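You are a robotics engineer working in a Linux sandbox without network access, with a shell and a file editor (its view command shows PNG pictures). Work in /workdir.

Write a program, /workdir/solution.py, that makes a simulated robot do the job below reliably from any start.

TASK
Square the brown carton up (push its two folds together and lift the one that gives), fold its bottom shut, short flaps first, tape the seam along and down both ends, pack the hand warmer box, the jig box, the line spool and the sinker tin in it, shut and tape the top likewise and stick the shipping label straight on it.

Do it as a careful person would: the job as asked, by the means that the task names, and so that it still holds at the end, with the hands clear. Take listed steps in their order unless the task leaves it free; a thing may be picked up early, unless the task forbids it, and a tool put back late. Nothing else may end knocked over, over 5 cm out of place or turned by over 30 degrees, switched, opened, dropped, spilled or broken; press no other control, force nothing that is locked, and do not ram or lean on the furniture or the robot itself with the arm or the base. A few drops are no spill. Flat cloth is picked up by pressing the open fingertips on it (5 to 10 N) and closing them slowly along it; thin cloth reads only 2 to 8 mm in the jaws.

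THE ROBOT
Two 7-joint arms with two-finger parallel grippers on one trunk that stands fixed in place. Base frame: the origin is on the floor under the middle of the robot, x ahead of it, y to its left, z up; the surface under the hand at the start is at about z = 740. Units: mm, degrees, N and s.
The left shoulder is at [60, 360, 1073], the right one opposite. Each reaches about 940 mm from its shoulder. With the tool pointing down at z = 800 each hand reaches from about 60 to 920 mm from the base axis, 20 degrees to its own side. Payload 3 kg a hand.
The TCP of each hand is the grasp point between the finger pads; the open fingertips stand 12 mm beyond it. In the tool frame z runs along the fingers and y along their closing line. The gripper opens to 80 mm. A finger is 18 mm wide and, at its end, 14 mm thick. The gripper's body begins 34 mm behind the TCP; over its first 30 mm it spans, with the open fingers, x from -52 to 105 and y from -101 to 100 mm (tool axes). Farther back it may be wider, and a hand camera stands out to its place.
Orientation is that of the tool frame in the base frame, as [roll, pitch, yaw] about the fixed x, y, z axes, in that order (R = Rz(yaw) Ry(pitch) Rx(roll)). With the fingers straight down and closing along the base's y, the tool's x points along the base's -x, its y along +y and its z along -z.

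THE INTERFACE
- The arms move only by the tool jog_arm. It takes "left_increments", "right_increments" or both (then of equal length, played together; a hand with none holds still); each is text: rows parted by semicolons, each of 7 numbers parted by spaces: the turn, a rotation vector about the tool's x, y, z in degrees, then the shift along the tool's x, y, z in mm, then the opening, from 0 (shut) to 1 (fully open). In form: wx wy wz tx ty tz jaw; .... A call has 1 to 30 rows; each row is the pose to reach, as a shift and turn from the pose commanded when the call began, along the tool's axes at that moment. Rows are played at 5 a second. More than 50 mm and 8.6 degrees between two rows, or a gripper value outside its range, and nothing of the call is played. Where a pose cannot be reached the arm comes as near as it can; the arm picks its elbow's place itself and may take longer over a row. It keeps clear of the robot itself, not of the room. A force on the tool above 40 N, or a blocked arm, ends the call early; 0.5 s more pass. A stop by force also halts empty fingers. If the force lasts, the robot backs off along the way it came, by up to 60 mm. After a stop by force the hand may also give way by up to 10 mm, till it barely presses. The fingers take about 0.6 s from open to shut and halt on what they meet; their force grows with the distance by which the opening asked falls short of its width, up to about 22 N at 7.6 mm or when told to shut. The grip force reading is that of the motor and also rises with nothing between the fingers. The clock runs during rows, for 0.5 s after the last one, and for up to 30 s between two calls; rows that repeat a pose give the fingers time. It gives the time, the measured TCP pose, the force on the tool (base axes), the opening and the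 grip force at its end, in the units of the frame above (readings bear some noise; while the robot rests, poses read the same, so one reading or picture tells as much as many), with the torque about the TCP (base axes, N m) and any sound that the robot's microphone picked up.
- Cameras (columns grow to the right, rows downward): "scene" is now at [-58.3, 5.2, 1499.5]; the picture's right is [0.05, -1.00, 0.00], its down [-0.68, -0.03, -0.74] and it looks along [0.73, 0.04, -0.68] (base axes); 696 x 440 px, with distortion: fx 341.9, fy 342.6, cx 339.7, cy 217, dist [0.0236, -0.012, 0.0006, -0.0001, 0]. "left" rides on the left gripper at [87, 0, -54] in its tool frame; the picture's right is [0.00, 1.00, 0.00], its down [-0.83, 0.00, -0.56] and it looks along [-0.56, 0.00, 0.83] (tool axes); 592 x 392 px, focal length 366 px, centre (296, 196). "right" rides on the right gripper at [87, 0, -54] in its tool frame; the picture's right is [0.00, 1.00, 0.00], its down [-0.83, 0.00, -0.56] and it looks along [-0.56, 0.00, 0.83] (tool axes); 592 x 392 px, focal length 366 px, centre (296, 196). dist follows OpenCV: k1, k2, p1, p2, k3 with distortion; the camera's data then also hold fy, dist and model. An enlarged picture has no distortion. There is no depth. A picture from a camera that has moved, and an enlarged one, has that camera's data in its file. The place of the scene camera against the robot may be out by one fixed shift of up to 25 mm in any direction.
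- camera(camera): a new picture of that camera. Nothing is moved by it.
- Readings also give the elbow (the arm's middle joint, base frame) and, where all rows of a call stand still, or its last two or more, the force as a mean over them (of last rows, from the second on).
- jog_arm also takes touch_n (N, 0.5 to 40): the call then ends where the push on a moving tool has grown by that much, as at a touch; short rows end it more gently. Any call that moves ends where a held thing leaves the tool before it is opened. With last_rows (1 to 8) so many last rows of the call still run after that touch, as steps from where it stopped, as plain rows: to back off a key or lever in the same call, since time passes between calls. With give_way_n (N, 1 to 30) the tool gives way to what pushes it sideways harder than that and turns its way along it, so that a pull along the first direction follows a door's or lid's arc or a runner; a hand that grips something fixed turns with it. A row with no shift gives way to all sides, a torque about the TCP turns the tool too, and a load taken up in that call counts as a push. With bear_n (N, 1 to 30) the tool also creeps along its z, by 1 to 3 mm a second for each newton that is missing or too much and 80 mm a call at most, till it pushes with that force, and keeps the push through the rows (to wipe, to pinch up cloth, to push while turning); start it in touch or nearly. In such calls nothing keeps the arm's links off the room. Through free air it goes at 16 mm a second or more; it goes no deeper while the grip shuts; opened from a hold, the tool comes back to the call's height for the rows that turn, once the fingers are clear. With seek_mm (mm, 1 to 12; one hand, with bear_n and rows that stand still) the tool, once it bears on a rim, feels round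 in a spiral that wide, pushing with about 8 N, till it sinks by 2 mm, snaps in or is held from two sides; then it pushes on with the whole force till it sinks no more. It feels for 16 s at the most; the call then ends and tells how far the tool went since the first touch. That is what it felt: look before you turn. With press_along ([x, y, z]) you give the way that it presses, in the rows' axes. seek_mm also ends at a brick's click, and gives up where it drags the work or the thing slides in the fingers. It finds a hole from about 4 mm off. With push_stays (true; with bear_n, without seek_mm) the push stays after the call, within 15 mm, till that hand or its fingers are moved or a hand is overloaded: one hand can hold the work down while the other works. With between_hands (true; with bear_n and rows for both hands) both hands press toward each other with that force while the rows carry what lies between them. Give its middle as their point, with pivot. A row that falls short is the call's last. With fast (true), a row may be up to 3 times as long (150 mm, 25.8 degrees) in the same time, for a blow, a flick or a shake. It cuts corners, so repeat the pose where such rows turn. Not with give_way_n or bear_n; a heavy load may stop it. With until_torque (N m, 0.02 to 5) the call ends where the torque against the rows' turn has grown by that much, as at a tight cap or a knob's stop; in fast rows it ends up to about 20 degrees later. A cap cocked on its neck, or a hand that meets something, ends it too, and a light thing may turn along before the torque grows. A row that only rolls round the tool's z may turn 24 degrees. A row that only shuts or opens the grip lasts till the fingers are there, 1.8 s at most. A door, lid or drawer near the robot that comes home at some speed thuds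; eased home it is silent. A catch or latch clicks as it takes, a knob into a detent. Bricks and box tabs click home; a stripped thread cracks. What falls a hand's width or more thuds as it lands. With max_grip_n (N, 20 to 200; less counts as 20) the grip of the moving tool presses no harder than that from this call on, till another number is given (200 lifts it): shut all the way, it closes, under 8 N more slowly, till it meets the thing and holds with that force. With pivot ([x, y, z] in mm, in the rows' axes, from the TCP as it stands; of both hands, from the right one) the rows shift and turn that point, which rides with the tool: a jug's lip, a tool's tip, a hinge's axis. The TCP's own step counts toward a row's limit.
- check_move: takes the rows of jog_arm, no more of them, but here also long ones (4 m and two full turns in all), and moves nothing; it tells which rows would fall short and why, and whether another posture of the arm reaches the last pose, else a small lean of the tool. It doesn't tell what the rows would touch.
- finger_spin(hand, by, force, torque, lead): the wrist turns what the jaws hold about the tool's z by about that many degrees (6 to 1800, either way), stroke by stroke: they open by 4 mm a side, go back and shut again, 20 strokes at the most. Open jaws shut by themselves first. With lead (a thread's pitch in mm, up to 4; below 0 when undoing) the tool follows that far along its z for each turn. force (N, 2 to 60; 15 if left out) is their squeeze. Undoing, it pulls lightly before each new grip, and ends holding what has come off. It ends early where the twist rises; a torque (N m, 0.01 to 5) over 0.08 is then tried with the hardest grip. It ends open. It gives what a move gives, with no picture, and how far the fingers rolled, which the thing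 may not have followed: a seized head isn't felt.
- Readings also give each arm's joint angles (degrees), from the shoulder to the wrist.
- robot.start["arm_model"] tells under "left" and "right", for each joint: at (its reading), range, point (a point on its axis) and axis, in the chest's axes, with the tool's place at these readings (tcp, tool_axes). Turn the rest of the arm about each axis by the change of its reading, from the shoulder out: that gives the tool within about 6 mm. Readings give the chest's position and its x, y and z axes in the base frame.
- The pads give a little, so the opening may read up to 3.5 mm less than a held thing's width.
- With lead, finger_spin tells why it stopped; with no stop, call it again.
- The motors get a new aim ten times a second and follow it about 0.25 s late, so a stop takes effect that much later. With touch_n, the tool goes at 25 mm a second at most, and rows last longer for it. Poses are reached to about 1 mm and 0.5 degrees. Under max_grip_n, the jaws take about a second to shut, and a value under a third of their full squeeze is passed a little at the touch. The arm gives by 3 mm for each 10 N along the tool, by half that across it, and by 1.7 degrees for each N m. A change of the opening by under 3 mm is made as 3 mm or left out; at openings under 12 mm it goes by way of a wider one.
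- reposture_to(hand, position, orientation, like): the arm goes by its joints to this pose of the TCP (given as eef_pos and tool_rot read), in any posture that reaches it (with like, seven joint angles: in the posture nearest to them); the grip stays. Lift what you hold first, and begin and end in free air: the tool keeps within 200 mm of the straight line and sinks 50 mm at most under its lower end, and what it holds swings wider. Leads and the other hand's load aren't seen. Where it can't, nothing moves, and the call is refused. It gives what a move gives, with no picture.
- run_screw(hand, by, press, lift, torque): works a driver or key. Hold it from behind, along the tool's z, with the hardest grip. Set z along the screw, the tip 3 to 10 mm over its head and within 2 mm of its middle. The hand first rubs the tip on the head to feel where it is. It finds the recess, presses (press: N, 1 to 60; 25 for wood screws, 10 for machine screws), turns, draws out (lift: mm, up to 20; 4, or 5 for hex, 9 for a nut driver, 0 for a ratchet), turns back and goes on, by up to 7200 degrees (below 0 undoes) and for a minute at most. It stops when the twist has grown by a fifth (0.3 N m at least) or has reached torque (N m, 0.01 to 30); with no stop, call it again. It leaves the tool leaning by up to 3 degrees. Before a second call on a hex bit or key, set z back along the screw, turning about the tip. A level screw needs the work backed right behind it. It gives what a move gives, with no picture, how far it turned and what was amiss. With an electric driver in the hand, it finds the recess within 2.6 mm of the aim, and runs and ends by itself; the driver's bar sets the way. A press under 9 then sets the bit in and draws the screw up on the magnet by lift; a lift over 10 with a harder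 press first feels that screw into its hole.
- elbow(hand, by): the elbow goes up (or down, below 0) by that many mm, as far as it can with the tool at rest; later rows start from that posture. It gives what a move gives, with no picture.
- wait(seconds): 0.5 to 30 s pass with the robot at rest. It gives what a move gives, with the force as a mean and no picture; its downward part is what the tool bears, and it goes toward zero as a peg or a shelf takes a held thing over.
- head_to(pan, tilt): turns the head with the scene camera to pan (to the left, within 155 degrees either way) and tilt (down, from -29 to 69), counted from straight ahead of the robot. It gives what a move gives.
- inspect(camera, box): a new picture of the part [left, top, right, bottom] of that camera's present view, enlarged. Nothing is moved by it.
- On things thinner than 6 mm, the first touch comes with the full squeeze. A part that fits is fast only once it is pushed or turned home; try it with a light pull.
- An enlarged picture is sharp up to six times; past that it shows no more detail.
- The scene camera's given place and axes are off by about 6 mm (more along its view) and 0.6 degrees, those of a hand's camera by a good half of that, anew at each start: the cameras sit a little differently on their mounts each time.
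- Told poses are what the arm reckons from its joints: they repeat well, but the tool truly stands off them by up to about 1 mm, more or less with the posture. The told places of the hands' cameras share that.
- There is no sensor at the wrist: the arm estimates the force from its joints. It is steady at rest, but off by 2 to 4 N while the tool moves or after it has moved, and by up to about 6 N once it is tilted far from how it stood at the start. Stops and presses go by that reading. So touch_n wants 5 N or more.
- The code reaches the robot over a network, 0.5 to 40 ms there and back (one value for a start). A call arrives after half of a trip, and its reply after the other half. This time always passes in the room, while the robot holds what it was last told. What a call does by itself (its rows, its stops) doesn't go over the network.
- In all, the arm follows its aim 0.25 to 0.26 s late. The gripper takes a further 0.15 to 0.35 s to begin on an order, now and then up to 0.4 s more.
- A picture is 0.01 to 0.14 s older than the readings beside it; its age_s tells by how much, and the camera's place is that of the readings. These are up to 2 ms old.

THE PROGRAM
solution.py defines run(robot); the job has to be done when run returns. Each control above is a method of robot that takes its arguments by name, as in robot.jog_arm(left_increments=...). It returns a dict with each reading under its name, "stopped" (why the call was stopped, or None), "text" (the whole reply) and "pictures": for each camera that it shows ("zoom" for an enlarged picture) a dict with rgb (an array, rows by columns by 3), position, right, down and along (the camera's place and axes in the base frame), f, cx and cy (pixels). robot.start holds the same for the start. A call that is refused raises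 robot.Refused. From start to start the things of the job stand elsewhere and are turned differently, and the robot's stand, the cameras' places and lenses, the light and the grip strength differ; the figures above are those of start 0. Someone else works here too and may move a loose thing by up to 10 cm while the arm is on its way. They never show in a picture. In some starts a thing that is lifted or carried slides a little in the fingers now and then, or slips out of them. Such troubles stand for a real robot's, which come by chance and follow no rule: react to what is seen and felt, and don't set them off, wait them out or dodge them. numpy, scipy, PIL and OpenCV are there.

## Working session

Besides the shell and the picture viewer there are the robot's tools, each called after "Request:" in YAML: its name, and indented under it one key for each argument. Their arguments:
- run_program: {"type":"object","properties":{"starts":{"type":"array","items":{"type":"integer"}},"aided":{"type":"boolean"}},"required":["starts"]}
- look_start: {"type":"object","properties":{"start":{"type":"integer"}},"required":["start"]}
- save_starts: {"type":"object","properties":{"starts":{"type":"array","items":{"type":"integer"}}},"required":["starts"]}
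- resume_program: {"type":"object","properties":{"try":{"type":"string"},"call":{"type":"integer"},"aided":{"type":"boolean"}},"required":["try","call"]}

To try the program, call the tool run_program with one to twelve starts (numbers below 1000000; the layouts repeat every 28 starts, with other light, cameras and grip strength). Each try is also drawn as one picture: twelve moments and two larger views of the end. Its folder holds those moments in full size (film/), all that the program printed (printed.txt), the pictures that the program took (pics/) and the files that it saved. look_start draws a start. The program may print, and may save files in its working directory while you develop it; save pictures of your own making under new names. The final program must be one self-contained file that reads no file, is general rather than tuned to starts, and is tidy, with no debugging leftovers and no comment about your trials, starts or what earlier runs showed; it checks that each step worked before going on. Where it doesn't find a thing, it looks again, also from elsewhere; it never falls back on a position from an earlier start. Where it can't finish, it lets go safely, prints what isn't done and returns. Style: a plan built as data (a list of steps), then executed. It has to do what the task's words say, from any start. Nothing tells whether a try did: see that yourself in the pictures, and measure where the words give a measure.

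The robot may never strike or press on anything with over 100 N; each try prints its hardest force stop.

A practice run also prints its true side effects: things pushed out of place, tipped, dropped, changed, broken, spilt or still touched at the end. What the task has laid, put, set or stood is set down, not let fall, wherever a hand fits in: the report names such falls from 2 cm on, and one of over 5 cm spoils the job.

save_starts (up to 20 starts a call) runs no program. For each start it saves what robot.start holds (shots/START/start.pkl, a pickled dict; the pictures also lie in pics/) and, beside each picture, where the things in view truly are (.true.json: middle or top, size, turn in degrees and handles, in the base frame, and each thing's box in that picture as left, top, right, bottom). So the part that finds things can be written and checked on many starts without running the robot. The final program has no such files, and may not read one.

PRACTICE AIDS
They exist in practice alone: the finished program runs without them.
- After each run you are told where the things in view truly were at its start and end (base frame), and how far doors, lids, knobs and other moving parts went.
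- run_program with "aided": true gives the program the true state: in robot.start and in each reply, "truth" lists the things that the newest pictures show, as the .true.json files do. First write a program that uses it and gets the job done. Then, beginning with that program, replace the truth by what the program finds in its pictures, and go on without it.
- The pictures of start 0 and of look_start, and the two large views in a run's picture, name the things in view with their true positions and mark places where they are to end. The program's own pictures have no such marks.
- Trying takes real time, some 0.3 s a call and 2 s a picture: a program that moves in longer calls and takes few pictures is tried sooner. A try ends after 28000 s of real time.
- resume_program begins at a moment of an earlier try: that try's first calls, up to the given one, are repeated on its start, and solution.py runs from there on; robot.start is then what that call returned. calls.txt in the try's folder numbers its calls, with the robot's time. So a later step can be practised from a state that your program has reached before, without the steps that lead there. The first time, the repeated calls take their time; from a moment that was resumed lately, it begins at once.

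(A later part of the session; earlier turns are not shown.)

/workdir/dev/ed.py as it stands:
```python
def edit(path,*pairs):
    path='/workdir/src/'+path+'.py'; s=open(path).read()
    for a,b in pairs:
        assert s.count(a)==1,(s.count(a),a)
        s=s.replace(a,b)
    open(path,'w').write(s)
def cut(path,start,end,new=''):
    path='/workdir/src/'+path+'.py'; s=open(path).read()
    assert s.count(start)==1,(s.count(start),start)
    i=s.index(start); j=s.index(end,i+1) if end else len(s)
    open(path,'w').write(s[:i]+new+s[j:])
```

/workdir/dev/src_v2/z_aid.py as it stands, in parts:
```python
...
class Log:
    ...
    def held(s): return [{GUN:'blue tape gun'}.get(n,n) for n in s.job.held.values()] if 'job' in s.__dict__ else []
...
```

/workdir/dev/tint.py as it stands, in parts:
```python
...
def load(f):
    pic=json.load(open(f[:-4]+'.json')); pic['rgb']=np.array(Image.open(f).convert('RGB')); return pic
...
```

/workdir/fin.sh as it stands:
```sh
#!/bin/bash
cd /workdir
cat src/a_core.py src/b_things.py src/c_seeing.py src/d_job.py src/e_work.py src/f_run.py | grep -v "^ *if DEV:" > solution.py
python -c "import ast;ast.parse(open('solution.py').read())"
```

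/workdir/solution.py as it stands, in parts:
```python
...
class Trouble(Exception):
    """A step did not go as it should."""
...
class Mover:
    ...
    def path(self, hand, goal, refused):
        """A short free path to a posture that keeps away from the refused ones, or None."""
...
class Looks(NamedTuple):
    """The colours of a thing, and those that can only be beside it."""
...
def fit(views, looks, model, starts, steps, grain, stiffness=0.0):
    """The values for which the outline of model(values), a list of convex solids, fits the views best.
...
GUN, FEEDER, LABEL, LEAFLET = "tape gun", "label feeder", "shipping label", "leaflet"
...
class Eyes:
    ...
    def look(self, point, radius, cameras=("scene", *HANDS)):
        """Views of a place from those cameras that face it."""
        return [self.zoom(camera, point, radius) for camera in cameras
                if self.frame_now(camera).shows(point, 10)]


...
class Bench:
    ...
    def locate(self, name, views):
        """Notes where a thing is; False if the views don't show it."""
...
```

```bash
cd /workdir && sed -n 175,240p src/d_job.py; sed -n 220,235p src/e_work.py; sed -n 595,750p src/e_work.py
```

```text
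        spot, form = self.heading_for, self.expected
        self.block_carton(form.z, (*spot.p[:2], spot.yaw, form.corner, *[form.long, form.short] * 2))

    def see_carton(self):
        """Measures the carton, with the hands out of the way, as it was or as it was to become."""
        self.mover.park(*HANDS)
        spots = [self.heading_for, self.carton]
        views = self.eyes.look((spots[0].p + spots[1].p) / 2 + Z * 30, 260)
        if not self.settle_carton(views, spots):
            views = [self.eyes.zoom("scene", TABLE_MIDDLE, 480), *map(self.eyes.whole, HANDS)]
            spots = [Spot(point + heading(yaw) * 75 * cosd(self.form.corner), yaw)
                     for point in views[0].blobs(CARD.own, TABLE + 50, 15000) if self.on_table(point) > 0
                     for yaw in range(10, 190, 15)]
            if not (spots and self.settle_carton(views, spots)):
                raise Trouble("the carton isn't as it should be")
        return views

    def settle_carton(self, views, spots):
        """Notes the carton if it shows near one of the spots."""
        found, form = max(((self.fit_carton(views, form, spots), form) for form in {self.form, self.expected}),
                          key=lambda pair: pair[0].score)
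        if DEV: self.mover.robot.say('fit %.0f %.2f %.3f'%found[1:])
        if found.wrong > 0.05 or found.seen < 0.5:
            return False
        self.note_carton(form, found.values)
        self.heading_for = self.carton
        return True

    def carton_unmoved(self):
        views = self.eyes.look(self.carton.p + Z * 30, 260)
        x, y, yaw, *_ = self.fit_carton(views, self.form, [self.carton], 30).values
        return math.dist((x, y), self.carton.p[:2]) < 9 and abs(yaw - self.carton.yaw) < 4

    def find_flat_carton(self, views):
        guesses = [Spot(point + heading(yaw) * 75, yaw) for point in views[0].blobs(CARD.own, TABLE, 20000)
                   if self.on_table(point) > 50 for yaw in (70, 90, 110)]
        found = guesses and self.fit_carton(views, FLAT, guesses)
        if found and found.wrong < 0.05 and found.seen > 0.6:
            self.note_carton(FLAT, found.values)
            self.heading_for = self.carton
        return self.carton is not None

    def survey(self):
        """Finds everything, and learns how the cameras truly sit from seeing it from several sides."""
        mover, eyes = self.mover, self.eyes
        mover.obstacles["unseen"] = [standing_box(TABLE_MIDDLE, 0, 700, 1400, 90),
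                                     standing_box(TABLE_MIDDLE + X * 360, 0, 300, 1400, 380)]
        mover.park(*HANDS)
        eyes.turn_head(-6, 44)
        views = [eyes.zoom("scene", TABLE_MIDDLE, 480)]
        self.table, mover.obstacles[LEAFLET] = table_outline(views[0]), leaflet_box(views[0])
        if not (self.find_flat_carton(views) or any(map(self.find_flat_carton, self.outlooks()))):
            raise Trouble("the carton is nowhere to be seen")
        for name in KINDS:
            if not self.locate(name, views):
                self.find(name)
        del mover.obstacles["unseen"]
        items = np.mean([self.spots[name].p for name in ITEMS], 0)
        flat, gun = self.carton.at(-75).copy(), self.spots[GUN].p
        flat[2] = TABLE
        views += [eyes.zoom("scene", point, 220) for point in (items, flat, gun)]
        for hand, target, yaws in (("left", 0.7 * items + 0.3 * flat, (60, -80)),
                                   ("right", 0.8 * flat + 0.2 * items, (80, -60)), ("right", gun, (0,))):
            views += [self.look_from(hand, target, yaw, 400) for yaw in yaws]
            if hand == "left":
                mover.park(hand)
        spread = [carton_box(spot.level(UPRIGHT), 58, 72) for spot in spots]
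        return (gap_to(avoid, self.boxes(name, spot)) > gap
                and max(self.hand_room(pose, spread) for pose in self.grasps(name, spot)) > gap + 10)

    @staticmethod
    def thickness(name):
        return GUN_WIDTH if name == GUN else ITEMS[name].width if name in ITEMS else 0

    def holds(self, hand):
        return self.mover.gap(hand) > self.thickness(self.held[hand]) - 6

    def check_hold(self, hand):
        if not self.holds(hand):
            raise Trouble("the %s isn't in the fingers" % self.held[hand])

    def topple(self, name):
        elif self.slide_leans(site)[0] > -4:
            self.slide(site)

    def spread(self, long):
        kind, angles = ("long", slice(0, 4, 2)) if long else ("short", slice(1, 4, 2))
        most = LONG_SPREAD if long else SHORT_SPREAD
        if self.flaps[angles].max() > -33:
            self.centre()
            self.rework(lambda carton: spread_script(carton, long, most), self.form._replace(**{kind: -0.57 * most}))
        if self.flaps[angles].max() > -33:
            raise Trouble("the %s flaps don't stay apart" % kind)

    def fold(self, long):
        def script_for(carton):
            return script(carton, min(self.flaps[angles].min(), 0))

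        kind, angles = ("long", slice(0, 4, 2)) if long else ("short", slice(1, 4, 2))
        script, rest, least = (long_flaps_script, 52, 35) if long else (short_flaps_script, 87, 65)
        if self.flaps[angles].min() < least:
            self.centre(script_for)
            self.rework(script_for, self.form._replace(**{kind: rest}))
        if self.flaps[angles].min() < least:
            raise Trouble("the %s flaps don't stay folded" % kind)

    def roll_tape(self):
        """Runs the gun over the seam, feeling for the first end and keeping the roller pressed on."""
        mover = self.mover
        self.ready(taping_script, self.form._replace(long=90, short=90))
        self.check_hold("right")
        if DEV: print('drift %.0f'%drift(self.gun_seen, self.eyes.whole("right")),end=' ')
        if drift(self.gun_seen, self.eyes.whole("right")) > 9:
            raise Trouble("the tape gun has slid in the fingers")
        mover.heard.clear()
        mover.perform(tape_start_script(self.carton)[1:], True)
        carton = self.felt(self.carton, -self.carton.along)
        for push in (11, 14, 17):
            if not mover.has_heard("rip"):
                if DEV: print('push',push,end=' ')
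                self.roll(*tape_press_script(carton, push))
        if not mover.has_heard("rip"):
            mover.shift("right", carton.along * -40, step=8)
            raise Trouble("the tape's end doesn't stick")
        for k in range(len(tape_run_script(carton))):
            line = tape_run_script(carton)[k]
            climb, normal = line.pop("climb", False), line.pop("feel", None)
            rolled = self.roll(line)
            for _ in range(4 * climb):
                if (self.roller(mover.aim["right"]) - self.roller(mover.measured("right"))) @ carton.along > 5:
                    carton = carton._replace(p=carton.at(up=2.5))
                    if DEV: print('climb',end=' ')
                    mover.shift("right", Z * 2.5)
            if rolled and normal is not None:
                carton = self.felt(carton, normal)
        mover.heard.clear()
        for line in cut_script(carton):
            if not mover.heard_last("snap"):
                if DEV: print('c',end='')
                self.roll(line)
        mover.perform(tape_end_script(carton), True)
        self.arrive()

    def roll(self, line):
        """Plays a line of the taping; False if the roller caught. The tape ties the gun down, so it goes on."""
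        mover = self.mover
        try:
            mover.move(**line)
        except Trouble:
            self.check_hold("right")
            return False
        return mover.gap("right") < GUN_WIDTH + 3.5

    @staticmethod
    def roller(hand):
        return hand.p + hand.R @ GUN_GRASP.R.T @ (ROLLER - GUN_GRASP.p)

    def felt(self, carton, normal):
        """The carton, shifted so that its face with this normal lies against the roller."""
        roller = self.roller(self.mover.measured("right"))
        beyond = (roller - carton.p) @ normal - (53 + ROLLER_RADIUS if normal[2] else END)
        if DEV: print('%.1f'%beyond,end=' ')
        shift = (carton.p + normal * beyond - self.carton.p) @ yawed(carton.yaw)
        return carton._replace(p=self.carton.p + yawed(carton.yaw) @ np.clip(shift, (-17, 0, -6), (12, 0, 10)))

    def bare_places(self):
        """Those parts of the seam and of the ends that show no tape."""
        views = self.see_carton()
        carton = self.carton
        places = {"the seam at %d" % along: (Z, [carton.at(along + step, 0, 53) for step in (-4, 0, 4)])
                  for along in range(-90, 91, 20)}
        for side, name in ((1, "left"), (-1, "right")):
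            places["the %s end" % name] = (carton.along * side,
                                           [carton.at(HALF_LENGTH * side, 0, 53 - down) for down in (24, 28, 32)])
        bare = []
        for name, (normal, points) in places.items():
            def squareness(view):
                return unit(view.p - points[1]) @ normal if view.shows(points[1], 20) else -1
            if max(map(squareness, views)) < 0.5:
                hand = "left" if (points[1] - carton.p) @ carton.along > 0 else "right"
                views.append(self.look_from(hand, points[1], bearing(carton.p - points[1]), 330, (50, 40)))
            view = max(views, key=squareness)
            middle, beside = (view.saturation([point + carton.across * off for point in points for off in offs])
                              for offs in ((-9, -4, 4, 9), (-52, -44, 44, 52)))
            if DEV: self.mover.robot.say('sat',name,'%.0f'%(100*(middle-beside)))
            if middle - beside < 0.07:
                bare.append(name)
        return bare

    def tape(self):
        if self.form.long < 80 or self.bare_places():
            self.centre(taping_script, gun_load(GUN_GRASP))
            self.make_room(sweep(taping_script(self.carton)))
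            self.take(GUN)
            self.roll_tape()
            self.mover.park("left")
            self.put_down(GUN)
        bare = self.bare_places()
        if bare or self.form.long < 80:
            raise Trouble("there is no tape on " + ", ".join(bare or ["the flaps"]))

    def return_gun(self):
        self.glance()
        if not self.gun_at_home:
            self.take(GUN)
            self.put(GUN, self.gun_home)

    def is_inside(self, name):
        outlook = self.carton.p, self.carton.yaw - 90, 330, (12, 20)
        try:
            view = self.look_from("left", *outlook)
        except NoWay:
            view = self.look_from("right", *outlook)
        rows, columns = np.nonzero(view.mask(ITEMS[name].colour))
        points = view.on_level(np.column_stack([columns, rows]), TABLE + 30)
        inside = standing_box(self.carton.p, self.carton.yaw, 200, 150, 100).distance(points) == 0
        return inside.sum() * (view.depth(self.carton.p - Z * 25) / view.f) ** 2 > 150

    def pack(self, name):
        mover, item = self.mover, ITEMS[name]
        if name in self.packed:
            return
        self.take(name)
        self.centre(lambda carton: packing_script(carton, item))
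        script = self.ready(lambda carton: packing_script(carton, item))
        self.check_hold("left")
        mover.perform(script[:-1], True)
        mover.move(**script[-1])
        if mover.measured("left").p[2] - packing_pose(self.carton, item).p[2] > 14:
            raise Trouble("the hand doesn't get down into the carton")
        self.let_go("left", (item.width + 12) / 80)
        mover.shift("left", Z * 50, step=12)
        mover.shift("left", Z * 80)
        if not self.is_inside(name):
            raise Trouble("the %s isn't in the carton" % name)
        self.packed.add(name)
        self.see_carton()
```

```bash
cd /workdir && cat > dev/tint2.py <<'E'
import sys,glob,re,json,os
import numpy as np,cv2
from PIL import Image
for d in sys.argv[1:]:
    fs=sorted(glob.glob('/workdir/runs/'+d+'/pics/*.png'),key=lambda f:int(f.split('/')[-1].split('_')[0]))
    for cam in ('left','right'):
        print(d,cam,end=': ')
        for f in fs:
            if not f.endswith(cam+'.png') or int(f.split('/')[-1].split('_')[0])>655: continue
            rgb=cv2.GaussianBlur(np.float32(np.array(Image.open(f).convert('RGB')))/255,(0,0),.8)
            h,s,v=cv2.split(cv2.cvtColor(rgb,cv2.COLOR_RGB2HSV))
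            teal=(h>135)&(h<200)&(s>.17)&(s<.45)&(v>.25)
            print('%s:%.2f/%.2f/%.2f'%(f.split('/')[-1][:3],teal.mean(),np.median(v[teal]) if teal.any() else 0,rgb.mean()),end=' ')
        print()
E
python dev/tint2.py 107_start141 107_start135; python - <<'E'
from PIL import Image
W=Image.new('RGB',(1184,392))
import glob
W.paste(Image.open('/workdir/runs/107_start135/pics/495_left.png'),(0,0))
W.paste(Image.open('/workdir/runs/107_start139/pics/220_right.png'),(592,0))
W.save('/workdir/pics/m.png')
E
```

```text
107_start141 left: 000:0.68/0.54/0.45 017:0.40/0.52/0.45 022:0.42/0.51/0.44 044:0.65/0.50/0.43 046:0.74/0.46/0.39 061:0.78/0.58/0.49 065:0.62/0.58/0.49 067:0.54/0.53/0.43 085:0.42/0.58/0.46 368:0.67/0.52/0.40 370:0.61/0.48/0.38 391:0.16/0.54/0.43 403:0.33/0.51/0.43 406:0.38/0.49/0.44 424:0.16/0.60/0.47 436:0.72/0.50/0.40 438:0.72/0.49/0.43 455:0.17/0.60/0.47 466:0.65/0.51/0.41 468:0.65/0.46/0.40 486:0.18/0.55/0.43 629:0.65/0.55/0.49 
107_start141 right: 000:0.46/0.50/0.40 028:0.35/0.52/0.43 033:0.36/0.53/0.47 037:0.65/0.54/0.45 199:0.79/0.60/0.49 201:0.53/0.48/0.38 204:0.32/0.47/0.36 220:0.04/0.57/0.44 265:0.79/0.58/0.48 276:0.30/0.51/0.38 531:0.79/0.57/0.47 533:0.53/0.50/0.39 536:0.33/0.49/0.38 552:0.04/0.49/0.34 593:0.78/0.54/0.44 603:0.43/0.59/0.45 
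107_start135 left: 000:0.61/0.57/0.48 017:0.38/0.61/0.52 022:0.37/0.62/0.54 044:0.67/0.59/0.51 046:0.72/0.48/0.40 049:0.70/0.57/0.49 052:0.72/0.56/0.48 054:0.73/0.52/0.43 068:0.74/0.59/0.49 071:0.76/0.59/0.52 074:0.83/0.51/0.45 089:0.76/0.59/0.49 094:0.62/0.57/0.51 096:0.65/0.52/0.46 111:0.77/0.63/0.53 115:0.46/0.55/0.51 118:0.61/0.50/0.46 132:0.69/0.52/0.43 408:0.68/0.51/0.42 410:0.65/0.48/0.41 427:0.19/0.60/0.50 436:0.62/0.50/0.43 439:0.59/0.60/0.47 442:0.68/0.55/0.45 444:0.66/0.46/0.39 465:0.17/0.56/0.46 475:0.70/0.49/0.39 477:0.69/0.39/0.33 495:0.17/0.63/0.52 506:0.75/0.53/0.43 508:0.71/0.48/0.43 527:0.18/0.63/0.52 537:0.59/0.57/0.45 539:0.59/0.52/0.45 560:0.19/0.61/0.50 
107_start135 right: 000:0.36/0.47/0.39 028:0.30/0.48/0.40 033:0.31/0.44/0.42 037:0.61/0.49/0.42 245:0.76/0.47/0.39 247:0.54/0.41/0.33 250:0.37/0.45/0.37 265:0.03/0.43/0.32 309:0.77/0.50/0.42 320:0.26/0.43/0.32 606:0.77/0.48/0.40 608:0.55/0.44/0.36 611:0.37/0.42/0.35 626:0.05/0.48/0.33 
```

View /workdir/pics/m.png

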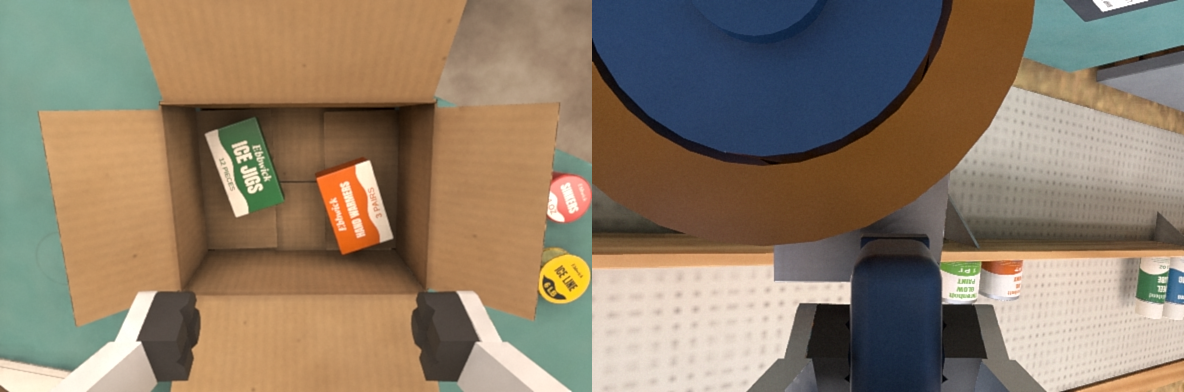

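```bash
cd /workdir && python - <<'E'
import sys; sys.path.insert(0,'dev')
from ed import edit
edit('c_seeing',('''    "dark": ((-60, 300)''','''    "shaded white": ((-60, 300), (0.0, 0.24), (0.5, 9.0)),
    "dark": ((-60, 300)'''))
edit('e_work',('''fit([view], Looks(("white",), ("table", "card", "amber", "dark")), model,''','''fit([view], Looks(("shaded white",), ("table", "card", "amber", "dark")), model,'''),
('''        if found.seen < 0.2:
            self.held[holder] = self.mover.load[holder] = None
            raise Trouble("the label isn't in the fingers")
        sure = found.wrong < 0.1 and (np.abs(found.values) < (25, 20, 20, 35)).all()
''','''        sure = found.seen > 0.55 and found.wrong < 0.1 and (np.abs(found.values) < (25, 20, 20, 35)).all()
        if not sure and self.locate(LABEL, self.eyes.look(self.spots[FEEDER].p, 130)):
            self.held[holder] = self.mover.load[holder] = None
            raise Trouble("the label has stayed in its feeder")
'''))
E
./fin.sh; diff dev/final_v5.py solution.py; cat dev/ends.py; python dev/ends.py 107 0 6
```

```text
1203a1204
>     "shaded white": ((-60, 300), (0.0, 0.24), (0.5, 9.0)),
2601c2602
<         found = fit([view], Looks(("white",), ("table", "card", "amber", "dark")), model,
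---
>         found = fit([view], Looks(("shaded white",), ("table", "card", "amber", "dark")), model,
2603c2604,2605
<         if found.seen < 0.2:
---
>         sure = found.seen > 0.55 and found.wrong < 0.1 and (np.abs(found.values) < (25, 20, 20, 35)).all()
>         if not sure and self.locate(LABEL, self.eyes.look(self.spots[FEEDER].p, 130)):
2605,2606c2607
<             raise Trouble("the label isn't in the fingers")
<         sure = found.wrong < 0.1 and (np.abs(found.values) < (25, 20, 20, 35)).all()
---
>             raise Trouble("the label has stayed in its feeder")
import sys,glob,json,os,re
import numpy as np
from PIL import Image,ImageEnhance,ImageDraw
# ends.py run [first last]: the last three zooms (scene, left, right) on the carton of each try
ds=sorted(glob.glob('/workdir/runs/%s_*'%sys.argv[1]),key=lambda d:int(d.split('start')[-1]))
if len(sys.argv)>2: ds=ds[int(sys.argv[2]):int(sys.argv[3])]
S=300
W=Image.new('RGB',(S*len(ds),S*3))
for c,d in enumerate(ds):
    fs=sorted(glob.glob(d+'/pics/*zoom.png'),key=lambda f:int(f.split('/')[-1].split('_')[0]))
    got={}
    for f in fs[::-1]:
        j=json.load(open(f[:-4]+'.json')); p=j['position']; cam=0 if abs(p[1])<100 and p[0]<100 else 1 if p[1]>0 else 2
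        if cam==0 and 0 not in got and len(got)==0: continue
        if cam not in got: got[cam]=f
        if len(got)==3: break
    for r,f in got.items():
        i=Image.open(f).convert('RGB'); w,h=i.size; s=int(h*.3)
        i=ImageEnhance.Brightness(i.crop((w//2-s,h//2-s,w//2+s,h//2+s)).resize((S,S),Image.LANCZOS)).enhance(1.25)
        ImageDraw.Draw(i).text((2,2),d.split('_')[-1]+' '+os.path.basename(f)[:3],fill='yellow')
        W.paste(i,(S*c,S*r))
W.save('/workdir/pics/m.png')
```

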